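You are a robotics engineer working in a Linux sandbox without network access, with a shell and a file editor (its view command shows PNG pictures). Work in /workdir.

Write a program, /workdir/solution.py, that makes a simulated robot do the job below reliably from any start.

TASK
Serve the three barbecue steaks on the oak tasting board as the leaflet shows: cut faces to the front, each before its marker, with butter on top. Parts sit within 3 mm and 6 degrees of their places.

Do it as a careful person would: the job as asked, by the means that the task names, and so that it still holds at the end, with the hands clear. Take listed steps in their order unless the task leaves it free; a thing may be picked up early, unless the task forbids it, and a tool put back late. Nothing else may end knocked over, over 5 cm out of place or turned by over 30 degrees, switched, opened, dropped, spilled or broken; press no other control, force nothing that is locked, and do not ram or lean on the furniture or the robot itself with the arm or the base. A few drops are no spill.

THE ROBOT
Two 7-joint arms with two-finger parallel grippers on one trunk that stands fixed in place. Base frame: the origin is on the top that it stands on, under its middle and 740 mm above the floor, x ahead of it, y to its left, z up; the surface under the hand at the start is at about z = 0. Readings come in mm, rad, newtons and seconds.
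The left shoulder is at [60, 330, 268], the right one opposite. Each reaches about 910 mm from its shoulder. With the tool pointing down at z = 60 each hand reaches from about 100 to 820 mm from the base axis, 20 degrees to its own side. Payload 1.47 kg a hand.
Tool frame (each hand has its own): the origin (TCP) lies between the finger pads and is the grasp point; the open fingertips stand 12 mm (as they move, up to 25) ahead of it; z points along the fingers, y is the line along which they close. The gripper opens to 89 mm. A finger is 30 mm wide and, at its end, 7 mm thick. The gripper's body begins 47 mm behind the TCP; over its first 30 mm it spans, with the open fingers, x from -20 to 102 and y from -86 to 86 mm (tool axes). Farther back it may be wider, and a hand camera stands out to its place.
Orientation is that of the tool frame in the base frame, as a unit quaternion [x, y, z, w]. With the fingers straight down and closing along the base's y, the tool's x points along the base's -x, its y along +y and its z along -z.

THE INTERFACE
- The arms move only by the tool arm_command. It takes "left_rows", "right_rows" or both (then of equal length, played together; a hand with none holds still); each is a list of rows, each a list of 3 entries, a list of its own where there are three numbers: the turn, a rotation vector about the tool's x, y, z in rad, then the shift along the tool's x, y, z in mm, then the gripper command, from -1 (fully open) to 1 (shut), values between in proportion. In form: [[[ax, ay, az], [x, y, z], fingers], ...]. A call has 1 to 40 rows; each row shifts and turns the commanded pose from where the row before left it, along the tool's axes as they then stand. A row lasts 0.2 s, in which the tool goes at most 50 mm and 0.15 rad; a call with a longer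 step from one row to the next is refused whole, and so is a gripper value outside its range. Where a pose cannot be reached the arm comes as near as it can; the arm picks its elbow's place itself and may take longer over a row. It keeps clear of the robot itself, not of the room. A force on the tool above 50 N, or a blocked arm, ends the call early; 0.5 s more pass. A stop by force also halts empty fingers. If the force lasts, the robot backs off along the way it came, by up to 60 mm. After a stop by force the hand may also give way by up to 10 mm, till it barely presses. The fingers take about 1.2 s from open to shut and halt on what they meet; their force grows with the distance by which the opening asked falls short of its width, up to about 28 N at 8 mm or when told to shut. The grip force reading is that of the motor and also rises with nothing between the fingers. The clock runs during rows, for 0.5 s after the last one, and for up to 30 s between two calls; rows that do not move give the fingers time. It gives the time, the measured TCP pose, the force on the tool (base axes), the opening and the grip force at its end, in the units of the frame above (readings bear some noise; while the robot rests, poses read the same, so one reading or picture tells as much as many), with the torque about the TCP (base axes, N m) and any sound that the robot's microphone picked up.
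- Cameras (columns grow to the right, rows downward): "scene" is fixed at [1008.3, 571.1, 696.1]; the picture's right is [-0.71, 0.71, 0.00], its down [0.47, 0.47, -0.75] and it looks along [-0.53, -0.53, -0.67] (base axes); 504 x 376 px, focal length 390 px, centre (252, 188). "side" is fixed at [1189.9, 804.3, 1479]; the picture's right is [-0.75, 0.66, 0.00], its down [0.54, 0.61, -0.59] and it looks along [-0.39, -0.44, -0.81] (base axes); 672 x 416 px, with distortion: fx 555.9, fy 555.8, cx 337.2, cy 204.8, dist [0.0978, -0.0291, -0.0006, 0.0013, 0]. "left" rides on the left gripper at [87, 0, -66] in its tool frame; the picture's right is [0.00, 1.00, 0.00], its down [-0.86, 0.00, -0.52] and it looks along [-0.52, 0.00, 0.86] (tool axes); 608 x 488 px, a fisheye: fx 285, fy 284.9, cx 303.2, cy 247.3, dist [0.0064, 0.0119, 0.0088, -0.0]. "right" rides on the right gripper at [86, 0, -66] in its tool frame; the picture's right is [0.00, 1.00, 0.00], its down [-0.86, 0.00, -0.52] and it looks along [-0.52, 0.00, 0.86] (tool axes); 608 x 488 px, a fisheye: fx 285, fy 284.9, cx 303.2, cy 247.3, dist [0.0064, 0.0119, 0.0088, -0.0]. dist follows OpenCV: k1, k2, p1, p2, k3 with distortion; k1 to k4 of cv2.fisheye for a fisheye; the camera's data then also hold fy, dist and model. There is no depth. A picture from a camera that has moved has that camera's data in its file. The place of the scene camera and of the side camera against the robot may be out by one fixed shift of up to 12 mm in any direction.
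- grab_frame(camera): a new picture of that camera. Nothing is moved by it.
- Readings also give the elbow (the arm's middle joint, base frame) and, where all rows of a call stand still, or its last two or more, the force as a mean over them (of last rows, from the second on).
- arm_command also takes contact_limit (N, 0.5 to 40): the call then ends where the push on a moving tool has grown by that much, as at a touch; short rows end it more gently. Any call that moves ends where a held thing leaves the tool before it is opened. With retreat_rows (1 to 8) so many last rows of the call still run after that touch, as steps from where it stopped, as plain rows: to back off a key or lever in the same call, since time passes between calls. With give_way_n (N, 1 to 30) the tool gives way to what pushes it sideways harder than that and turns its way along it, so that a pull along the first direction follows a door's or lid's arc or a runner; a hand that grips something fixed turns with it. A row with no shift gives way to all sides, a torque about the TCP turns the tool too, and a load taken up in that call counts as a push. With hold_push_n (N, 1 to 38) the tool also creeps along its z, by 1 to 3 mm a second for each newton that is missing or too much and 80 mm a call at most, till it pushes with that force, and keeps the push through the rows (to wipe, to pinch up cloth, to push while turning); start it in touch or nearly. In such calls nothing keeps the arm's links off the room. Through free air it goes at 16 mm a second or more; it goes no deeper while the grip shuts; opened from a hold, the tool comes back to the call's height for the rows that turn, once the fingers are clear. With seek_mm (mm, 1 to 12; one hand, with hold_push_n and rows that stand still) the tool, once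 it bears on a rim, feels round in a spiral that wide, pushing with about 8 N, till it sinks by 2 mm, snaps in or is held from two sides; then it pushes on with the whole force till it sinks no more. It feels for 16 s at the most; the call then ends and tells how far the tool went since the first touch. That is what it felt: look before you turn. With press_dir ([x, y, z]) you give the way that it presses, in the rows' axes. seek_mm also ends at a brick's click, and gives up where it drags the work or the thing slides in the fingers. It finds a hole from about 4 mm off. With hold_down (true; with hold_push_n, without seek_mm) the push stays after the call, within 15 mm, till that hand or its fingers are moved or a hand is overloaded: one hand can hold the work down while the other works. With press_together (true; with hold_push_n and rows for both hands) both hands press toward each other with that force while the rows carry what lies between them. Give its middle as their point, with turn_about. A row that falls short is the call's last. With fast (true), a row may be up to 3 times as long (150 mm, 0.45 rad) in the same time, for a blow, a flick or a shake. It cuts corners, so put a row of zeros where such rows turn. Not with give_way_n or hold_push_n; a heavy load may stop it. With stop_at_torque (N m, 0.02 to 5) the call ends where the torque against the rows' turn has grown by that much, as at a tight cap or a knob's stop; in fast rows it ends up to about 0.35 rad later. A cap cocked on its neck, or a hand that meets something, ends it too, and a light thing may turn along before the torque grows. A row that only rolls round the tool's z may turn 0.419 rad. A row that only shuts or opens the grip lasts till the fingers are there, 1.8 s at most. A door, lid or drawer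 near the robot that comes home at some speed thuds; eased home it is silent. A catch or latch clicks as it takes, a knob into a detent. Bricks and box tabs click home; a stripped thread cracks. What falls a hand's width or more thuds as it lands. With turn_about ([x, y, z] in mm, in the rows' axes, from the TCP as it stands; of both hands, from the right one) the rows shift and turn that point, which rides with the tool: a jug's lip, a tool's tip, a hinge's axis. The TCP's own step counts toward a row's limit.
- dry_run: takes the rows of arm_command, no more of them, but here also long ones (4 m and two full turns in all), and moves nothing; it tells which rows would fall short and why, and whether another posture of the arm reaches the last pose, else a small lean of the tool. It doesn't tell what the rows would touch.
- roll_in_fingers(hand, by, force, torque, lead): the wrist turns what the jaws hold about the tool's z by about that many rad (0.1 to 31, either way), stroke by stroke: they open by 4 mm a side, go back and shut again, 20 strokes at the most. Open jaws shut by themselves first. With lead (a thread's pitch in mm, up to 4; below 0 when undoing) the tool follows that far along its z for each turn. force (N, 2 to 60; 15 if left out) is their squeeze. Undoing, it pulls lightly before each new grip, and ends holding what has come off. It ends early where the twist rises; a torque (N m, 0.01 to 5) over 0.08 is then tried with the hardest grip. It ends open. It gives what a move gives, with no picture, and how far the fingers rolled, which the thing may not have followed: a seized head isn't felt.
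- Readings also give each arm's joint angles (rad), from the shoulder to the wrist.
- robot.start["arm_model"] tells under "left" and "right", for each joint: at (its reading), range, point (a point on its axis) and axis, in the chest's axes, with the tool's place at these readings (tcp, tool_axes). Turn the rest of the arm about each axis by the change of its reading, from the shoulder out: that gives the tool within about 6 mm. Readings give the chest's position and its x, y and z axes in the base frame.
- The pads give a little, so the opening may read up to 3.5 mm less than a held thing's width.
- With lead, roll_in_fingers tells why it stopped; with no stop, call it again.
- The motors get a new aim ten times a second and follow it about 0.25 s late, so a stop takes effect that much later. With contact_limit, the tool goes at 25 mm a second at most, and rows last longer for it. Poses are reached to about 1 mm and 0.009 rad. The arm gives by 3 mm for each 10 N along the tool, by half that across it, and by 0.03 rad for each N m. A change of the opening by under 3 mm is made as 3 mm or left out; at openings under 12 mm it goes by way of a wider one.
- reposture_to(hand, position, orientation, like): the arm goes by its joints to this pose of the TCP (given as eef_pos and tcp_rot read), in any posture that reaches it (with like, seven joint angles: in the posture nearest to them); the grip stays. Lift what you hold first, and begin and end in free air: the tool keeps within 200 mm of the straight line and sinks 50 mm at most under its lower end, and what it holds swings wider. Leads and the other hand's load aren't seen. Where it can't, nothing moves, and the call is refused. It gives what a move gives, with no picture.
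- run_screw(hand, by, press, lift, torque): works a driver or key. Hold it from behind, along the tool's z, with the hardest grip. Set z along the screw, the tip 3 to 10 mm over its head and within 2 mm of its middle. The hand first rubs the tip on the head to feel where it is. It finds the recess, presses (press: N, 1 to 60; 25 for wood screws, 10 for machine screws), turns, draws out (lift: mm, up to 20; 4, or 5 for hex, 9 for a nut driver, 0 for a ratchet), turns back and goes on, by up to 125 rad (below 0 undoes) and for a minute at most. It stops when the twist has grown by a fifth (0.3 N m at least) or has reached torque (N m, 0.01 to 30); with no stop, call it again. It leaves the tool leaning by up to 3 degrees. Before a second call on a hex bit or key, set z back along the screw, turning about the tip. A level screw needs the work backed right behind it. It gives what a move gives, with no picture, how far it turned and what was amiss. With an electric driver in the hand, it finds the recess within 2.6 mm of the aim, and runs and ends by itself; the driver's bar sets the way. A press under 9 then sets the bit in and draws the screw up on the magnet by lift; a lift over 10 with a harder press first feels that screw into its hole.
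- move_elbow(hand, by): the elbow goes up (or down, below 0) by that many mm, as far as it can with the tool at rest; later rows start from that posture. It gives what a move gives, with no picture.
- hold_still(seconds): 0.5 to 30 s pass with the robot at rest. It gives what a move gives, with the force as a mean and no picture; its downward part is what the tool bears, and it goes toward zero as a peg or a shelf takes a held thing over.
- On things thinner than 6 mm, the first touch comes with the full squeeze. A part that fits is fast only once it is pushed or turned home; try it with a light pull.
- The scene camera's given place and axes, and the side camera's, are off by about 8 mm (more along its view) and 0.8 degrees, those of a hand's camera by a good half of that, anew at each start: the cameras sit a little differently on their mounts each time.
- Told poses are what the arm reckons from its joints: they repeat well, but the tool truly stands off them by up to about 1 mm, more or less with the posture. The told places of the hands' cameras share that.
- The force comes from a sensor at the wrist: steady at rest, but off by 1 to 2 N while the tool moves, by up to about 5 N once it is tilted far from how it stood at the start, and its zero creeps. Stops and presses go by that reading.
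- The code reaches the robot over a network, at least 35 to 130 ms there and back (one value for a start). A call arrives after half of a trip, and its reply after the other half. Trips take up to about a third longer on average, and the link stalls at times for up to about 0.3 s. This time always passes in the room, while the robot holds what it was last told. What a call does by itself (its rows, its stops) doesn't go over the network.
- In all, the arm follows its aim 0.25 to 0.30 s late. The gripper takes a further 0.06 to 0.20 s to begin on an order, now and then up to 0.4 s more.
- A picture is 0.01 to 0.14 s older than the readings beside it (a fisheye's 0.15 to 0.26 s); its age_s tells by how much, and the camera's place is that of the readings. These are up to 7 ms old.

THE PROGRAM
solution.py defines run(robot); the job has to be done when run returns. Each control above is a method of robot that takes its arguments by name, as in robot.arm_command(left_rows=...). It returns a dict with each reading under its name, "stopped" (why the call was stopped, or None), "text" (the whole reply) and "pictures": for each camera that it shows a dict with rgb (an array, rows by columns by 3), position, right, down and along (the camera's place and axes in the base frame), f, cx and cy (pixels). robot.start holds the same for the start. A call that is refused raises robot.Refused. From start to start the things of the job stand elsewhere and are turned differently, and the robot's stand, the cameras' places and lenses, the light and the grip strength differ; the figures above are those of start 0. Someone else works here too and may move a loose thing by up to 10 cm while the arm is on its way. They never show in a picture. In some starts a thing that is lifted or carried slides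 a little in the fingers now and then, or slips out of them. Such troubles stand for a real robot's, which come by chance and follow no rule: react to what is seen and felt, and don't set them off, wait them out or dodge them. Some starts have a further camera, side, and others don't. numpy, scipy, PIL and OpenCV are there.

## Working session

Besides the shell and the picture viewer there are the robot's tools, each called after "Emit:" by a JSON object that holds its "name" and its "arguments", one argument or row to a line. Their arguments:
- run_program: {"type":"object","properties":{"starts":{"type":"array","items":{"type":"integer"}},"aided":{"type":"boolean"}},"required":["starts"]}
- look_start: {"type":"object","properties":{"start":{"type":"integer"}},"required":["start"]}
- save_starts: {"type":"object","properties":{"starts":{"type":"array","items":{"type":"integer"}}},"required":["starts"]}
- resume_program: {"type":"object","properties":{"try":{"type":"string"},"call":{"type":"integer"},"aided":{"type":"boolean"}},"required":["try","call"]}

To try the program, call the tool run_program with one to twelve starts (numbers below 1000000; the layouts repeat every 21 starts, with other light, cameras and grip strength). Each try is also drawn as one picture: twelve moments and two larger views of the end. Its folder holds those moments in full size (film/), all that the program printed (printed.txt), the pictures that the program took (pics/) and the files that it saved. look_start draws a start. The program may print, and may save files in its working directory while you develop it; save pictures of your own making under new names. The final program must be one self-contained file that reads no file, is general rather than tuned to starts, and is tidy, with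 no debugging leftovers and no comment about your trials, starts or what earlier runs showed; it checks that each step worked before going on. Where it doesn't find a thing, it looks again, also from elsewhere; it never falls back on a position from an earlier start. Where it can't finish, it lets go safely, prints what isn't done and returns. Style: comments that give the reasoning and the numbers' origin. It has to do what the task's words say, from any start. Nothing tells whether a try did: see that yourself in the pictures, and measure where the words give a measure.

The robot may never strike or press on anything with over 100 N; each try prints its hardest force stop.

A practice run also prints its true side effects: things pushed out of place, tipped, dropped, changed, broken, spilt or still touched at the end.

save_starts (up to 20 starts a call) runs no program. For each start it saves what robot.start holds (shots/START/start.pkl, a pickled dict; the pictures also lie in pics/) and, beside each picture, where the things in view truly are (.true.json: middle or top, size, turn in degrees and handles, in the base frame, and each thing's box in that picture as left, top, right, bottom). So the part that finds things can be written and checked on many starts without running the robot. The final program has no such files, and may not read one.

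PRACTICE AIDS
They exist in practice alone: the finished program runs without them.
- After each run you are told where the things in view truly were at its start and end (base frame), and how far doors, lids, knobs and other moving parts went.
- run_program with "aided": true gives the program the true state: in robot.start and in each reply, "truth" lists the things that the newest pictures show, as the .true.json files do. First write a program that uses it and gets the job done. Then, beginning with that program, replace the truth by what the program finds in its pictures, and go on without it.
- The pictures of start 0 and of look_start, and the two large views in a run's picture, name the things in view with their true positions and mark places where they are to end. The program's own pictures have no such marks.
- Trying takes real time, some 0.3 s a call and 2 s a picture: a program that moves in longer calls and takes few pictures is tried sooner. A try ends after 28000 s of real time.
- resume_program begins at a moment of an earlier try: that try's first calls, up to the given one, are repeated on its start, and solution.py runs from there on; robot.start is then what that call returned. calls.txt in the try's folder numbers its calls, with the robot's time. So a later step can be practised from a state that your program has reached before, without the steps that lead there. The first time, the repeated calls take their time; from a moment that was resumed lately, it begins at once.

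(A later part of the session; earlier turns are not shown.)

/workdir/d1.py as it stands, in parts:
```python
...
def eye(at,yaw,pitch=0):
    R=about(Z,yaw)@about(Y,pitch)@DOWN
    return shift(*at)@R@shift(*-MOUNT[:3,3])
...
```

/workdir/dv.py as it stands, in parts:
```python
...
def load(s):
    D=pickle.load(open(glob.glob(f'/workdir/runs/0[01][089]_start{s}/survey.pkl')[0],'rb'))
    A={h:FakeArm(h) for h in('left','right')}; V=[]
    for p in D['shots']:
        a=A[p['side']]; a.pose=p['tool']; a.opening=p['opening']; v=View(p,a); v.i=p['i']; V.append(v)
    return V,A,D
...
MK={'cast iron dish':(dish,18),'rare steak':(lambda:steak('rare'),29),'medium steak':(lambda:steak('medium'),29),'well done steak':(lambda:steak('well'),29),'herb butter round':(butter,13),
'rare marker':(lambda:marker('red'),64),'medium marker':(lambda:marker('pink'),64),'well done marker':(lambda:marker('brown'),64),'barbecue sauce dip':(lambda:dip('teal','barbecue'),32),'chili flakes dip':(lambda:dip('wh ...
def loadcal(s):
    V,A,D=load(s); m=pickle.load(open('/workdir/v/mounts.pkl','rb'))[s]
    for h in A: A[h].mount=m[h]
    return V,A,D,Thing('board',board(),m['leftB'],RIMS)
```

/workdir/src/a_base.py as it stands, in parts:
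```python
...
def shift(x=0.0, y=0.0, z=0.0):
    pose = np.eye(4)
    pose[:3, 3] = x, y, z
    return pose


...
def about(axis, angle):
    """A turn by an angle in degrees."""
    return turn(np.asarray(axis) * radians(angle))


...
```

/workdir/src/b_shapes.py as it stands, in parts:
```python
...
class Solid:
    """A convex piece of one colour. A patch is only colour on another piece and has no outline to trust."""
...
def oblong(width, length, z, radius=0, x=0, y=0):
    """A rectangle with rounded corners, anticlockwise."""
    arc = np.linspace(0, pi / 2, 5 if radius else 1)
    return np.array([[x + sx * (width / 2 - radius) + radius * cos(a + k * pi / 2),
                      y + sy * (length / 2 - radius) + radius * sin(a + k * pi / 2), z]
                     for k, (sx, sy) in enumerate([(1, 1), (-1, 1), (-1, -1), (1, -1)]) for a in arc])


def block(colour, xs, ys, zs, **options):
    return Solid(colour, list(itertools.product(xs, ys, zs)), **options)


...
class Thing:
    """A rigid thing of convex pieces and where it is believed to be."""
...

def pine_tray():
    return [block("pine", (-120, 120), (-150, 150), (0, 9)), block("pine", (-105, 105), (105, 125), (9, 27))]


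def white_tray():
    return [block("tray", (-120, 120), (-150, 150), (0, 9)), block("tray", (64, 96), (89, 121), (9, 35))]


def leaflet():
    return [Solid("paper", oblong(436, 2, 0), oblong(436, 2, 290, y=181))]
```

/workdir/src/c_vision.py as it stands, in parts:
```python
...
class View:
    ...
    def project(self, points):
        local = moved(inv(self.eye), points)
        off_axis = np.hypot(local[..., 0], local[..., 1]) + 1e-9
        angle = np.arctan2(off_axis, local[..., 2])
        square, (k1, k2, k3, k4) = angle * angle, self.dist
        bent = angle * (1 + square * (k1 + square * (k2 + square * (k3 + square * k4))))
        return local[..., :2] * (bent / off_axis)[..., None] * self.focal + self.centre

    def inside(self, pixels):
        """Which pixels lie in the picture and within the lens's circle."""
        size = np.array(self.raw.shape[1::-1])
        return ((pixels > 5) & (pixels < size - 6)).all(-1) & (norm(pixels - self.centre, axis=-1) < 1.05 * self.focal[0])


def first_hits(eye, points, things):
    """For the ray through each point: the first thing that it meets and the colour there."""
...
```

```bash
cd /workdir && cat dv.py; echo ------; cat d1.py; echo -----; echo ----; cat t5.py
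```

```text
# dev loader: executes the source parts into this namespace
import os,glob,pickle,json,time,sys
for _f in sorted(glob.glob('/workdir/src/*.py')): exec(compile(open(_f).read(),_f,'exec'))
from devlib import save,grid,up,shots,cal0,tcp,ortho
np.set_printoptions(precision=2,suppress=True,linewidth=200)
class FakeArm:
    def __init__(s,side): s.side=side; s.mount=MOUNT
def load(s):
    D=pickle.load(open(glob.glob(f'/workdir/runs/0[01][089]_start{s}/survey.pkl')[0],'rb'))
    A={h:FakeArm(h) for h in('left','right')}; V=[]
    for p in D['shots']:
        a=A[p['side']]; a.pose=p['tool']; a.opening=p['opening']; v=View(p,a); v.i=p['i']; V.append(v)
    return V,A,D
def old(run):
    m=pickle.load(open('/workdir/v/mount0.pkl','rb')); A={h:FakeArm(h) for h in m}; V=[]
    for p in shots(run):
        h=p['cam']; a=A[h]; a.mount=m[h][1]; a.pose=m[h][0]@tcp(p); a.opening=p['state'][h+'_opening']; v=View(p,a); v.tag=p['tag']
        v.tools={k:m[k][0]@tcp(p,k) for k in m}; v.openings={k:p['state'][k+'_opening'] for k in m}; V.append(v)
    return V
def draw(v,things,k=2,crop=None,size=None,color=(0,255,0),gain=1,im=None):
    if im is None: im=up(np.clip(255*(v.raw/255.)**(1/gain),0,255).astype(np.uint8),k)
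    for t in things:
        e=moved(inv(t.pose),v.eye[:3,3])
        E=[s.outline(e) for s in t.solids]+[np.stack([r,np.roll(r,1,0)],1) for r in t.rims]
        for a,b in np.vstack(E):
            n=int(norm(a-b)/6)+2; P=moved(t.pose,np.linspace(a,b,n))
            if (moved(inv(v.eye),P)[:,2]<0).any(): continue
            cv2.polylines(im,[np.int32((v.project(P)+.5)*k*8-4)],False,color,1,cv2.LINE_AA,3)
    if crop is not None:
        uv=v.project(moved(crop.pose,crop.corners)); c=(uv.min(0)+uv.max(0))/2; r=(uv.max(0)-uv.min(0)).max()/2+12
        im=cv2.getRectSubPix(im,(int(2*r*k),int(2*r*k)),tuple((c+.5)*k))
        if size: im=cv2.resize(im,(size,size),interpolation=cv2.INTER_AREA if im.shape[0]>size else cv2.INTER_CUBIC)
    return im
def tpose(t,h):
    return shift(*t['centre'])@about(Z,t['yaw'])@shift(z=-h/2)
MK={'cast iron dish':(dish,18),'rare steak':(lambda:steak('rare'),29),'medium steak':(lambda:steak('medium'),29),'well done steak':(lambda:steak('well'),29),'herb butter round':(butter,13),
'rare marker':(lambda:marker('red'),64),'medium marker':(lambda:marker('pink'),64),'well done marker':(lambda:marker('brown'),64),'barbecue sauce dip':(lambda:dip('teal','barbecue'),32),'chili flakes dip':(lambda:dip('white','chili'),32),'horseradish dip':(lambda:dip('orange','cream'),32)}
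def loadcal(s):
    V,A,D=load(s); m=pickle.load(open('/workdir/v/mounts.pkl','rb'))[s]
    for h in A: A[h].mount=m[h]
    return V,A,D,Thing('board',board(),m['leftB'],RIMS)
------
import sys; sys.path.insert(0,'/workdir')
exec(open('/workdir/src/a_base.py').read()); exec(open('/workdir/src/d_arm.py').read())
import pickle
def eye(at,yaw,pitch=0):
    R=about(Z,yaw)@about(Y,pitch)@DOWN
    return shift(*at)@R@shift(*-MOUNT[:3,3])
def run(robot):
    log=open('log.txt','w'); shots=[]; truth={}
    A={s:Arm(robot,s) for s in('left','right')}
    board=[t for t in robot.start['truth'] if 'board' in t['name']][0]['centre']
    park={s:shift(400,470*a.sign,320)@about(Z,degrees(a.bearing([400,470*a.sign]))+180)@DOWN for s,a in A.items()}
    def say(a,T): print(a.side,T[:3,3].round(),'err',np.round(gap(T,a.pose),2),'q',a.joints.round(2),'ik',a.posture(T).round(2),file=log,flush=True)
    for s,a in A.items():
        a.travel(shift(z=max(0,300-a.pose[2,3]))@a.pose); a.reposture(park[s]); say(a,park[s])
    for s,a in A.items():
        g=a.sign; V=[]
        V+=[eye((500,560*g,350),-90*g),eye((620,430*g,350),180),eye((450,300*g,350),180),eye((500,220*g,350),90*g)]
        b=degrees(a.bearing(board))
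        for rel,z,pitch in((55,320,0),(140,290,15),(225,290,-15),(305,320,0)):
            yaw=b+g*rel; f=np.array([cos(radians(yaw)),sin(radians(yaw))]); c=np.array(board[:2])-f*(z-22)*np.tan(radians(10-pitch))
            V.append(eye((*c,z),yaw,pitch))
        for i,T in enumerate(V):
            if a.posture(T) is None: print('unreachable',i,T[:3,3],file=log); continue
            a.travel(T); p0=a.pose; a.rest(); say(a,T); print('   settle',np.round(gap(p0,a.pose),2),file=log)
            r=robot.grab_frame(camera=s); p=dict(r['pictures'][s]); p.update(tool=a.pose,side=s,opening=a.opening,i=i); shots.append(p)
            for t in r.get('truth',[]): truth[(t['name'],tuple(t['centre']))]=t
        a.travel(park[s]); say(a,park[s])
    pickle.dump(dict(shots=shots,truth=list(truth.values()),start={k:v for k,v in robot.start.items() if k!='pictures'}),open('survey.pkl','wb'))
-----
----
exec(open('/workdir/shapefit.py').read())
PO=pickle.load(open('v/poses.pkl','rb')); ims=[]
def inst(s,name,ids):
    U,A,D,B=loadcal(s); P=dict(PO[s]['things']); others=[B]+[Thing(n,MK[n][0](),p) for n,p in PO[s]['things'] if n in MK]
    T=P[name] if name in P else shift(262,12)@about(Z,90)
    return dict(pose=T,views=[U[i] for i in ids],others=[others]*len(ids),slack=(5,5,.2,.1,.1,2) if name in P else (30,30,.2,.1,.1,5),vs=[.3]*len(ids))
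I=inst(0,'pine',[8,9,10,11]); I['views']+= [V[i] for i in(10,11,12,13,14)]+[W[9],W[0]]; I['others']*=3; I['vs']=[.3]*11
f=lambda w,l,h,a,y,t,H:[block("pine",(-w/2,w/2),(-l/2,l/2),(0,h)),block("pine2",(-a,a),(y-t,y+t),(h,H))]
o=shapefit(f,dict(w=232,l=300,h=9,a=105,y=115,t=10,H=27),[I],(8,6,4,3,2),5); ims+=[draw(v,[t],1) for v,t in (o[5],o[6],o[9])]
I=inst(0,'white',[0,1,2,3]); I['views']+= [V[i] for i in(27,28,29,30)]+[W[28],W[29],W[25]]; I['others']*=3; I['vs']=[.3]*11
f=lambda w,l,h,x,y,t,H:[block("tray",(-w/2,w/2),(-l/2,l/2),(0,h)),block("tray2",(x-t,x+t),(y-t,y+t),(h,H))]
o=shapefit(f,dict(w=232,l=300,h=9,x=80,y=105,t=16,H=35),[I],(8,6,4,3,2),5); ims+=[draw(v,[t],1) for v,t in (o[1],o[5],o[8])]
f=lambda w,h,y:[Solid("paper", oblong(w, 2, 0), oblong(w, 2, h, y=y))]
II=[inst(s,'leaflet',[1,2,3,5,6,9,10,13,14]) for s in (0,2,5,14,10)]
o=shapefit(f,dict(w=436,h=290,y=181),II,(30,20,14,8,6,4,3,2),15); ims+=[draw(v,[t],1) for v,t in (o[1],o[4],o[6])]
save('v/c2_t5.png',grid(ims,3))
```

```bash
cd /workdir && cat devlib.py; echo -----; cat t4.py; echo ----; cat t1.py; ls runs runs/008* | head -60; head -c 3500 v/truth.txt
```

```text
import numpy as np, cv2, pickle, json, glob
from scipy.spatial.transform import Rotation as Rot
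def rays(p, uv):
    uv=np.atleast_2d(np.asarray(uv,float))
    K=np.array([[p['f'],0,p['cx']],[0,p.get('fy',p['f']),p['cy']],[0,0,1]])
    if p.get('model')=='fisheye':
        x=(uv-K[:2,2])/[K[0,0],K[1,1]]; td=np.linalg.norm(x,axis=1); t=td.copy(); k=p['dist']
        for _ in range(12): t=td/(1+k[0]*t**2+k[1]*t**4+k[2]*t**6+k[3]*t**8)
        d=np.c_[x*(np.sin(t)/np.maximum(td,1e-9))[:,None],np.cos(t)]
    else:
        x=cv2.undistortPoints(uv[:,None],K,np.array(p.get('dist',np.zeros(5)),float))[:,0]
        d=np.c_[x,np.ones(len(x))]; d/=np.linalg.norm(d,axis=1)[:,None]
    return d@np.array([p['right'],p['down'],p['along']])
def onz(p,uv,z):
    d=rays(p,uv); c=np.array(p['position']); return c+d*((z-c[2])/d[:,2])[:,None]
def proj(p,X):
    X=np.asarray(X,float); c=(X-p['position'])@np.array([p['right'],p['down'],p['along']]).T
    if p.get('model')=='fisheye':
        r=np.hypot(c[...,0],c[...,1]); t=np.arctan2(r,c[...,2]); k=p['dist']
        s=t*(1+k[0]*t**2+k[1]*t**4+k[2]*t**6+k[3]*t**8)/np.maximum(r,1e-9)
        x,y=c[...,0]*s,c[...,1]*s
    else:
        x,y=c[...,0]/c[...,2],c[...,1]/c[...,2]
        if 'dist' in p:
            k=p['dist']; r2=x*x+y*y; s=1+k[0]*r2+k[1]*r2**2+k[4]*r2**3
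            x,y=x*s+2*k[2]*x*y+k[3]*(r2+2*x*x),y*s+k[2]*(r2+2*y*y)+2*k[3]*x*y
    return np.stack([p['f']*x+p['cx'],p.get('fy',p['f'])*y+p['cy']],-1)
def ortho(p,o,ex,ey,w,h,res):
    u,v=np.meshgrid((np.arange(int(w/res))+.5)*res-w/2,(np.arange(int(h/res))+.5)*res-h/2)
    X=np.array(o)+u[...,None]*np.array(ex)+v[...,None]*np.array(ey)
    m=proj(p,X).astype(np.float32)
    return cv2.remap(p['rgb'],m[...,0],m[...,1],cv2.INTER_CUBIC)
def start(s): return pickle.load(open(f'shots/{s}/start.pkl','rb'))
def truth(s):
    d={}
    for f in glob.glob(f'shots/{s}/pics/*.true.json'):
        for t in json.load(open(f))['things']: d[(t['name'],tuple(t['centre']))]=t
    return list(d.values())
def save(n,rgb): cv2.imwrite(n,np.ascontiguousarray(rgb[...,::-1]) if rgb.ndim==3 else rgb)
def shots(run):
    return [pickle.load(open(f,'rb')) for f in sorted(glob.glob(f'runs/{run}*/shot*.pkl'))]
def grid(ims,cols):
    h=max(i.shape[0] for i in ims); w=max(i.shape[1] for i in ims)
    ims=[np.pad(i if i.ndim==3 else np.dstack([i]*3),((0,h-i.shape[0]),(0,w-i.shape[1]),(0,0))) for i in ims]
    while len(ims)%cols: ims.append(ims[0]*0)
    return np.vstack([np.hstack(ims[i:i+cols]) for i in range(0,len(ims),cols)])
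def up(i,k): return cv2.resize(i,None,fx=k,fy=k,interpolation=cv2.INTER_CUBIC)
def tcp(p,h=None):
    M=np.eye(4);h=h or p['cam'];M[:3,:3]=Rot.from_quat(p['state'][h+'_tcp_rot']).as_matrix();M[:3,3]=p['state'][h+'_eef_pos'];return M
def cal0(S):
    m=pickle.load(open('v/mount0.pkl','rb'))
    for p in S:
        if p['cam'] in m:
            M=m[p['cam']][0]@tcp(p)@m[p['cam']][1];p['position']=M[:3,3];p['right'],p['down'],p['along']=M[:3,:3].T
    return S
def tri(ps,uvs):
    A=np.zeros((3,3));b=np.zeros(3)
    for p,uv in zip(ps,uvs):
        d=rays(p,uv)[0];P=np.eye(3)-np.outer(d,d);A+=P;b+=P@p['position']
    return np.linalg.solve(A,b)
def ruled(im,w,h,res,step=10,x0=0,y0=0):
    im=im.copy()
    for x in range(-1000,1000,step):
        u=int(round((x-x0+w/2)/res-.5)); cv2.line(im,(u,0),(u,24 if x%(5*step)==0 else 10),(0,0,255))
    for y in range(-1000,1000,step):
        v=int(round((y-y0+h/2)/res-.5)); cv2.line(im,(0,v),(24 if y%(5*step)==0 else 10,v),(0,0,255))
    return im
-----
exec(open('/workdir/dv.py').read())
ims=[];out={}
for s in range(21):
    V,A,D,B=loadcal(s); T=[B]; tr={t['name']:t for t in D['truth']}
    m=tr['well done marker']; pt=Thing('pine',pine_tray(),shift(*m['centre'][:2])@about(Z,m['yaw'])@shift(0,-115))
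    dx,dy={5:(0,-100),14:(-50,50),16:(0,-50)}.get(s,(0,0)); wt=Thing('white',white_tray(),shift(530+dx,320+dy)@about(Z,90))
    lf=Thing('leaflet',leaflet(),shift(240+dx,20+dy)@about(Z,90))
    parts=[Thing(t['name'],MK[t['name']][0](),tpose(t,MK[t['name']][1])) for t in D['truth'] if t['name'] in MK and t['tilt']==0]
    sh=[fit(t,V,T+parts,(15,15,.3,.1,.1,3),(20,14,9,6,3,2)) for t in(pt,wt)]
    T+=[pt,wt]; E=[]
    for t in parts:
        p0=t.pose; q=fit(t,[v for v in V if norm(v.eye[:2,3]-t.centre[:2])<260],T+parts,(1,1,.5,.3,.3,1),(2,2)); E.append(q)
    print(s,np.round(sh,2),pt.pose[:2,3],wt.pose[:2,3],round(degrees(turn_of(wt.pose)[2]),1),np.round(E,1))
    out[s]={'things':[(t.name,t.pose) for t in T+parts]}
    if s in(0,2,5,14):
        for i in(1,2,9): ims.append(draw(V[i],T+parts+[lf],1))
pickle.dump(out,open('v/poses.pkl','wb'))
save('v/c2_t4.png',grid(ims,3))
----
exec(open('/workdir/dv.py').read())
out={}
for s in range(21):
    V,A,D=load(s); t=[t for t in D['truth'] if 'board' in t['name']][0]; out[s]={}
    for h,a in A.items():
        B=Thing('board',board(),tpose(t,22),RIMS); t0=time.time()
        sh,r=calibrate(a,[v for v in V if v.arm is a and v.i>=4],B); e=inv(tpose(t,22))@B.pose
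        out[s][h]=a.mount; out[s][h+'B']=B.pose; d=inv(MOUNT)@a.mount
        print(s,h[0],np.array(sh),'m',a.mount[:3,3].round(1),np.degrees(turn_of(d)).round(1),'b',e[:3,3].round(1),np.degrees(turn_of(e)).round(2),'rms',np.sqrt((r[:-9].reshape(-1,6)**2).mean(0)).round(1))
print(time.time()-t0)
pickle.dump(out,open('v/mounts.pkl','wb'))
runs:
003_start0
004_start0
005_start0
006_start0
007_start21
008_start0
008_start10
009_start1
009_start11
009_start12
009_start13
009_start2
009_start3
009_start4
009_start5
009_start6
009_start7
009_start8
009_start9
010_start14
010_start15
010_start16
010_start17
010_start18
010_start19
010_start20

runs/008_start0:
calls.txt
film
film.png
log.txt
pics
printed.txt
solution.py
survey.pkl

runs/008_start10:
calls.txt
film
film.png
log.txt
pics
printed.txt
solution.py
survey.pkl
--- 0 ['left.png', 'right.png', 'scene.png', 'side.png']
   barbecue sauce dip [610.0, -346.0, 25.0] [44.0, 44.0, 32.0] -172.0 0 [9.0, 41.0] 
   cast iron dish [512.0, -320.0, 18.0] [58.0, 92.0, 18.0] 90.0 0 [9.0, 27.0] 
   cast iron dish [512.0, -240.0, 18.0] [58.0, 92.0, 18.0] 90.0 0 [9.0, 27.0] 
   cast iron dish [565.0, -464.0, 15.0] [58.0, 92.0, 18.0] 27.0 7 [0.0, 31.0] 
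   chili flakes dip [625.0, -240.0, 25.0] [44.0, 44.0, 32.0] 90.0 0 [9.0, 41.0] 
   herb butter round [483.0, 254.0, 16.0] [24.0, 24.0, 13.0] 158.0 0 [9.0, 22.0] 
   herb butter round [661.0, 227.0, 16.0] [24.0, 24.0, 13.0] 126.0 0 [9.0, 22.0] 
   herb butter round [690.0, 384.0, 11.0] [24.0, 24.0, 13.0] -109.0 29 [-2.0, 24.0] 
   horseradish dip [658.0, -419.0, 25.0] [44.0, 44.0, 32.0] 63.0 0 [9.0, 41.0] 
   medium marker [415.0, -400.0, 43.0] [46.0, 4.0, 64.0] 90.0 0 [11.0, 75.0] 
   medium steak [550.0, 400.0, 24.0] [44.0, 73.0, 29.0] 90.0 0 [9.0, 38.0] 
   oak tasting board [495.0, 10.0, 11.0] [330.0, 210.0, 22.0] 88.0 0 [0.0, 22.0] 
   rare marker [415.0, -240.0, 43.0] [46.0, 4.0, 64.0] 90.0 0 [11.0, 75.0] 
   rare steak [550.0, 320.0, 24.0] [44.0, 73.0, 29.0] 90.0 0 [9.0, 38.0] 
   well done marker [415.0, -320.0, 43.0] [46.0, 4.0, 64.0] 90.0 0 [11.0, 75.0] 
   well done steak [550.0, 240.0, 24.0] [44.0, 73.0, 29.0] 90.0 0 [9.0, 38.0] 
--- 1 ['left.png', 'right.png', 'scene.png', 'side.png']
   barbecue sauce dip [628.0, -327.0, 25.0] [44.0, 44.0, 32.0] 90.0 0 [9.0, 41.0] 
   cast iron dish [514.0, -248.0, 18.0] [58.0, 92.0, 18.0] 90.0 0 [9.0, 27.0] 
   cast iron dish [515.0, -328.0, 18.0] [58.0, 92.0, 18.0] 90.0 0 [9.0, 27.0] 
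   cast iron dish [517.0, -447.0, 18.0] [58.0, 92.0, 18.0] 161.0 0 [9.0, 27.0] 
   chili flakes dip [627.0, -247.0, 25.0] [44.0, 44.0, 32.0] 90.0 0 [9.0, 41.0] 
   herb butter round [354.0, 398.0, 7.0] [24.0, 24.0, 13.0] 84.0 0 [0.0, 13.0] 
   herb butter round [650.0, 265.0, 16.0] [24.0, 24.0, 13.0] 15.0 0 [9.0, 22.0] 
   herb butter round [659.0, 446.0, 12.0] [24.0, 24.0, 13.0] 98.0 43 [-2.0, 26.0] 
   horseradish dip [682.0, -405.0, 25.0] [44.0, 44.0, 32.0] -25.0 0 [9.0, 41.0] 
   medium marker [418.0, -408.0, 43.0] [46.0, 4.0, 64.0] 90.0 0 [11.0, 75.0] 
   medium steak [550.0, 400.0, 24.0] [44.0, 73.0, 29.0] 90.0 0 [9.0, 38.0] 
   oak tasting board [514.0, 38.0, 11.0] [330.0, 210.0, 22.0] -14.0 0 [0.0, 22.0] 
   rare marker [417.0, -248.0, 43.0] [46.0, 4.0, 64.0] 90.0 0 [11.0, 75.0] 
   rare steak [550.0, 320.0, 24.0] [44.0, 73.0, 29.0] 90.0 0 [9.0, 38.0] 
   well done marker [418.0, -328.0, 43.0] [46.0, 4.0, 64.0] 90.0 0 [11.0, 75.0] 
   well done steak [550.0, 240.0, 24.0] [44.0, 73.0, 29.0] 90.0 0 [9.0, 38.0] 
--- 2 ['left.png', 'right.png', 'scene.png', 'side.png']
   barbecue sauce dip [643.0, -322.0, 25.0] [44.0, 44.0, 32.0] 65.0 0 [9.0, 41.0] 
   cast iron dish [498.0, -438.0, 18.0] [58.0, 92.0, 18.0] -109.0 0 [9.0, 27.0] 
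   cast iron dish [515.0, -322.0, 18.0] [58.0, 92.0, 18.0] 86.0 0 [9.0, 27.0] 
   cast iron dish [521.0, -242.0, 18.0] [58.0, 92.0, 18.0] 86.0 0 [9.0, 27.0] 
   chili flakes dip [634.0, -251.0, 25.0] [44.0, 44.0, 32.0] 86.0 0 [9.0, 41.0] 
   herb butter round [484.0, 231.0, 16.0] [24.0, 24.0, 13.0] -31.0 0 [9.0, 22.0] 
   herb butter round [621.0, 298.0, 16.0] [24.0, 24.0, 13.0] 163.0 0 [9.0, 22.0] 
   herb butter round [692.0, 330.0, 12.0] [24.0, 24.0, 13.0] -46.0 35 [-3.0, 27.0] 
   horseradish dip [692.0, -409.0, 21.0] [44.0, 44.0, 32.0] 180.0 21 [-2.0, 44.0] 
   medium marker [413.0, -395.0, 43.0] [46.
```

View /workdir/start0/pics/000_side.png

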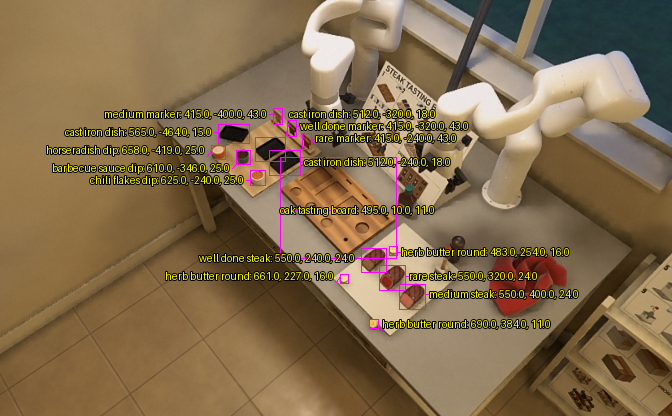

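View /workdir/v/c2_s10.png

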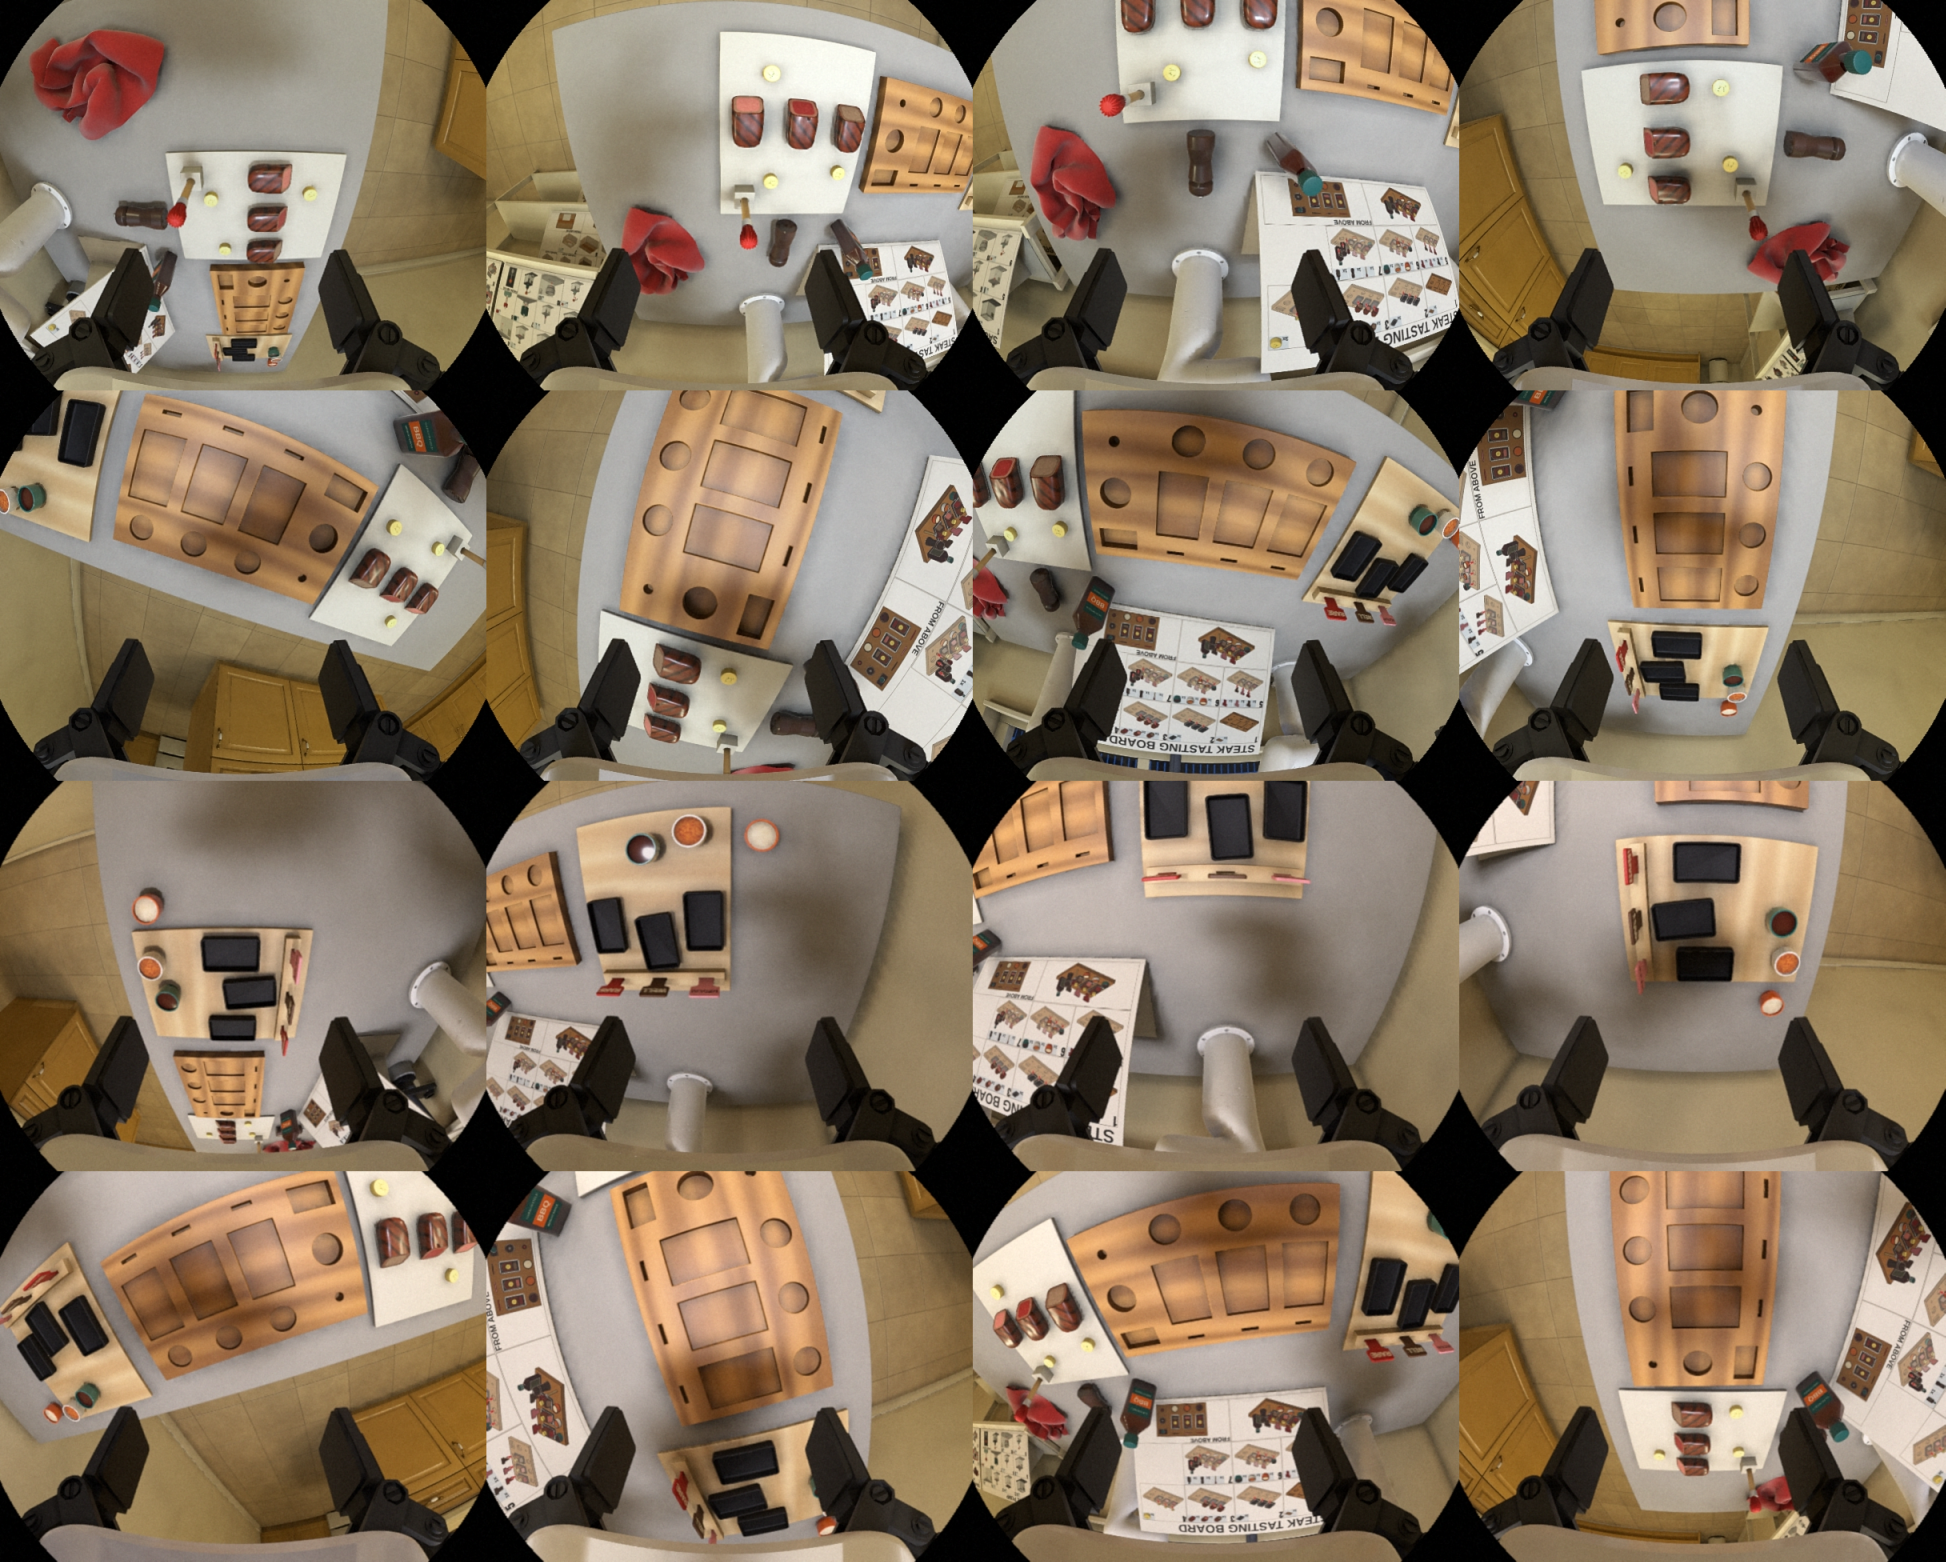

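```bash
cd /workdir && python - <<'E'
import re
s=open('src/b_shapes.py').read()
s=s[:s.index('def pine_tray')]+'''def pine_tray():
    return [block("pine", (-119.2, 119.2), (-149.2, 149.2), (0, 8.8)), block("pine", (-105, 105), (103, 127), (8.8, 28))]


def white_tray():
    return [block("tray", (-119.2, 119.2), (-149.2, 149.2), (0, 8.8)), block("tray", (64, 96), (89, 121), (8.8, 35))]


def leaflet():
    return [Solid("paper", oblong(420, 2, 0), oblong(420, 2, 283, y=147))]
'''
open('src/b_shapes.py','w').write(s)
E
cat > t6.py <<'E'
exec(open('/workdir/dv.py').read())
PO=pickle.load(open('v/poses.pkl','rb'))
G=np.array([[x,y,0] for x in range(120,700,15) for y in range(-740,741,15)],float)
SH={'board':board,'pine':pine_tray,'white':white_tray,**{k:v[0] for k,v in MK.items()}}
SH={k:f() for k,f in SH.items()}
R={}
for s in range(21):
    V,A,D,B=loadcal(s); T=[Thing(n,SH[n],p) for n,p in PO[s]['things']]+[Thing('leaflet',leaflet(),shift(278,0)@about(Z,90))]
    for v in V:
        px=v.project(G); ok=v.inside(px); who,col=first_hits(v.eye[:3,3],G[ok],T+[v.hand]); c=v.raw[px[ok,1].round().astype(int),px[ok,0].round().astype(int)]
        L=np.log(c+6.)
        med={k:np.median(L[col==k],0) for k in ('table','oak','pine','tray','paper','hand','iron') if (col==k).sum()>12}
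        for k in med: R.setdefault(k,[]).append(med[k]-med['table'] if k!='table' else med[k])
        if v.i==1 : print(s,v.arm.side[0],{k:np.median(c[col==k],0).astype(int).tolist() for k in med if k not in('paper','iron')})
M=np.array([[1/3,1/3,1/3],[1,-1,0],[0,-1,1]])
for k in R:
    a=np.array(R[k])@M.T; print(k,len(a),np.median(a,0),a.std(0),a.min(0),a.max(0))
E
python t6.py
```

```text
0 l {'table': [139, 133, 112], 'oak': [162, 119, 68], 'tray': [205, 202, 172], 'hand': [35, 32, 25]}
0 r {'table': [143, 127, 107], 'oak': [195, 136, 79], 'pine': [206, 166, 115], 'hand': [34, 28, 18]}
1 l {'table': [149, 147, 138], 'oak': [176, 132, 85], 'tray': [216, 215, 201], 'hand': [38, 34, 28]}
1 r {'table': [114, 139, 150], 'oak': [149, 141, 106], 'pine': [159, 173, 154], 'hand': [25, 31, 30]}
2 l {'table': [164, 166, 156], 'oak': [176, 138, 90], 'tray': [223, 233, 217], 'hand': [44, 43, 36]}
2 r {'table': [111, 114, 111], 'oak': [151, 121, 82], 'pine': [154, 141, 116], 'hand': [29, 28, 22]}
3 l {'table': [144, 140, 125], 'oak': [167, 125, 76], 'tray': [204, 200, 177], 'hand': [38, 35, 29]}
3 r {'table': [122, 118, 108], 'oak': [175, 132, 84], 'pine': [178, 153, 116], 'hand': [31, 27, 20]}
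4 l {'table': [169, 157, 139], 'oak': [208, 148, 88], 'tray': [249, 237, 211], 'hand': [44, 38, 29]}
4 r {'table': [154, 147, 132], 'oak': [219, 162, 101], 'pine': [227, 194, 144], 'hand': [39, 35, 27]}
5 l {'table': [169, 151, 127], 'oak': [203, 143, 84], 'tray': [234, 221, 190], 'hand': [43, 36, 25]}
5 r {'table': [152, 143, 125], 'oak': [203, 151, 93], 'pine': [198, 167, 120], 'tray': [248, 237, 204], 'hand': [40, 35, 26]}
6 l {'table': [165, 155, 137], 'oak': [202, 146, 87], 'tray': [226, 217, 189], 'hand': [44, 38, 30]}
6 r {'table': [147, 137, 123], 'oak': [193, 141, 88], 'pine': [207, 174, 130], 'hand': [36, 31, 24]}
7 l {'table': [146, 141, 131], 'oak': [177, 131, 84], 'tray': [217, 215, 201], 'hand': [36, 33, 28]}
7 r {'table': [121, 119, 119], 'oak': [162, 124, 84], 'pine': [171, 150, 126], 'hand': [29, 27, 23]}
8 l {'table': [168, 160, 136], 'oak': [200, 147, 82], 'tray': [238, 230, 196], 'hand': [44, 37, 27]}
8 r {'table': [152, 141, 118], 'oak': [205, 148, 85], 'pine': [214, 177, 124], 'tray': [251, 240, 201], 'hand': [41, 35, 25]}
9 l {'table': [200, 183, 155], 'oak': [242, 172, 100], 'pine': [250, 225, 157], 'tray': [255, 254, 220], 'hand': [54, 48, 43]}
9 r {'table': [136, 129, 113], 'oak': [187, 139, 83], 'pine': [196, 166, 119], 'hand': [34, 29, 22]}
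10 l {'table': [164, 160, 151], 'oak': [200, 153, 100], 'tray': [240, 240, 228], 'hand': [42, 39, 32]}
10 r {'table': [134, 124, 117], 'oak': [189, 137, 90], 'pine': [195, 163, 131], 'hand': [33, 27, 19]}
11 l {'table': [152, 150, 142], 'oak': [181, 138, 91], 'tray': [223, 225, 215], 'hand': [37, 34, 29]}
11 r {'table': [131, 133, 130], 'oak': [180, 142, 98], 'pine': [188, 171, 142], 'hand': [32, 30, 24]}
12 l {'table': [153, 142, 123], 'oak': [173, 123, 74], 'pine': [171, 145, 106], 'tray': [224, 211, 182], 'hand': [42, 37, 30]}
12 r {'table': [123, 120, 110], 'oak': [166, 127, 80], 'pine': [175, 152, 115], 'hand': [31, 28, 21]}
13 l {'table': [161, 139, 121], 'oak': [183, 123, 72], 'pine': [170, 140, 108], 'tray': [230, 206, 180], 'hand': [42, 33, 25]}
13 r {'table': [149, 136, 126], 'oak': [191, 138, 87], 'pine': [210, 174, 133], 'tray': [69, 59, 49], 'hand': [37, 32, 24]}
14 l {'table': [208, 144, 112], 'oak': [234, 126, 68], 'pine': [248, 161, 107], 'tray': [254, 203, 159], 'hand': [56, 34, 22]}
14 r {'table': [123, 124, 126], 'oak': [166, 133, 96], 'pine': [175, 160, 139], 'hand': [29, 27, 23]}
15 l {'table': [160, 156, 148], 'oak': [191, 141, 93], 'tray': [231, 227, 215], 'hand': [40, 37, 30]}
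15 r {'table': [119, 123, 122], 'oak': [175, 140, 98], 'pine': [179, 167, 140], 'hand': [28, 28, 23]}
16 l {'table': [169, 152, 133], 'oak': [186, 132, 78], 'tray': [233, 219, 194], 'hand': [42, 36, 28]}
16 r {'table': [152, 144, 132], 'oak': [204, 151, 95], 'pine': [215, 183, 139], 'tray': [253, 242, 217], 'hand': [41, 35, 29]}
17 l {'table': [157, 144, 126], 'oak': [192, 137, 80], 'pine': [179, 151, 108], 'tray': [228, 216, 190], 'hand': [40, 33, 25]}
17 r {'table': [157, 143, 123], 'oak': [215, 153, 91], 'pine': [228, 187, 135], 'hand': [38, 31, 21]}
18 l {'table': [164, 153, 130], 'oak': [176, 125, 74], 'tray': [232, 220, 190], 'hand': [44, 39, 29]}
18 r {'table': [143, 131, 117], 'oak': [205, 146, 92], 'pine': [212, 176, 131], 'hand': [40, 32, 23]}
19 l {'table': [172, 155, 129], 'oak': [212, 147, 83], 'tray': [252, 234, 196], 'hand': [47, 39, 28]}
19 r {'table': [130, 119, 104], 'oak': [175, 126, 76], 'pine': [184, 152, 110], 'hand': [33, 27, 20]}
20 l {'table': [159, 147, 133], 'oak': [193, 135, 83], 'pine': [182, 164, 128], 'tray': [238, 224, 203], 'hand': [38, 31, 24]}
20 r {'table': [142, 136, 127], 'oak': [191, 141, 88], 'pine': [205, 175, 137], 'hand': [32, 29, 22]}
table 335 [ 4.99  0.06 -0.11] [0.12 0.07 0.06] [ 4.67 -0.19 -0.25] [5.33 0.4  0.08]
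oak 330 [-0.09  0.23 -0.31] [0.12 0.03 0.06] [-0.35  0.13 -0.41] [ 0.23  0.28 -0.11]
pine 237 [ 0.12  0.11 -0.21] [0.11 0.02 0.03] [-0.28  0.01 -0.27] [ 0.3   0.15 -0.1 ]
tray 236 [ 0.35 -0.02 -0.02] [0.15 0.03 0.03] [-0.79 -0.18 -0.17] [0.62 0.08 0.07]
paper 299 [ 0.27  0.   -0.01] [0.15 0.04 0.04] [-0.84 -0.11 -0.38] [0.51 0.3  0.12]
hand 276 [-1.23  0.07 -0.12] [0.52 0.06 0.09] [-1.62 -0.12 -0.4 ] [0.12 0.51 0.22]
iron 229 [-1.41 -0.    0.05] [0.23 0.04 0.05] [-1.97 -0.1  -0.17] [-0.34  0.13  0.19]
```

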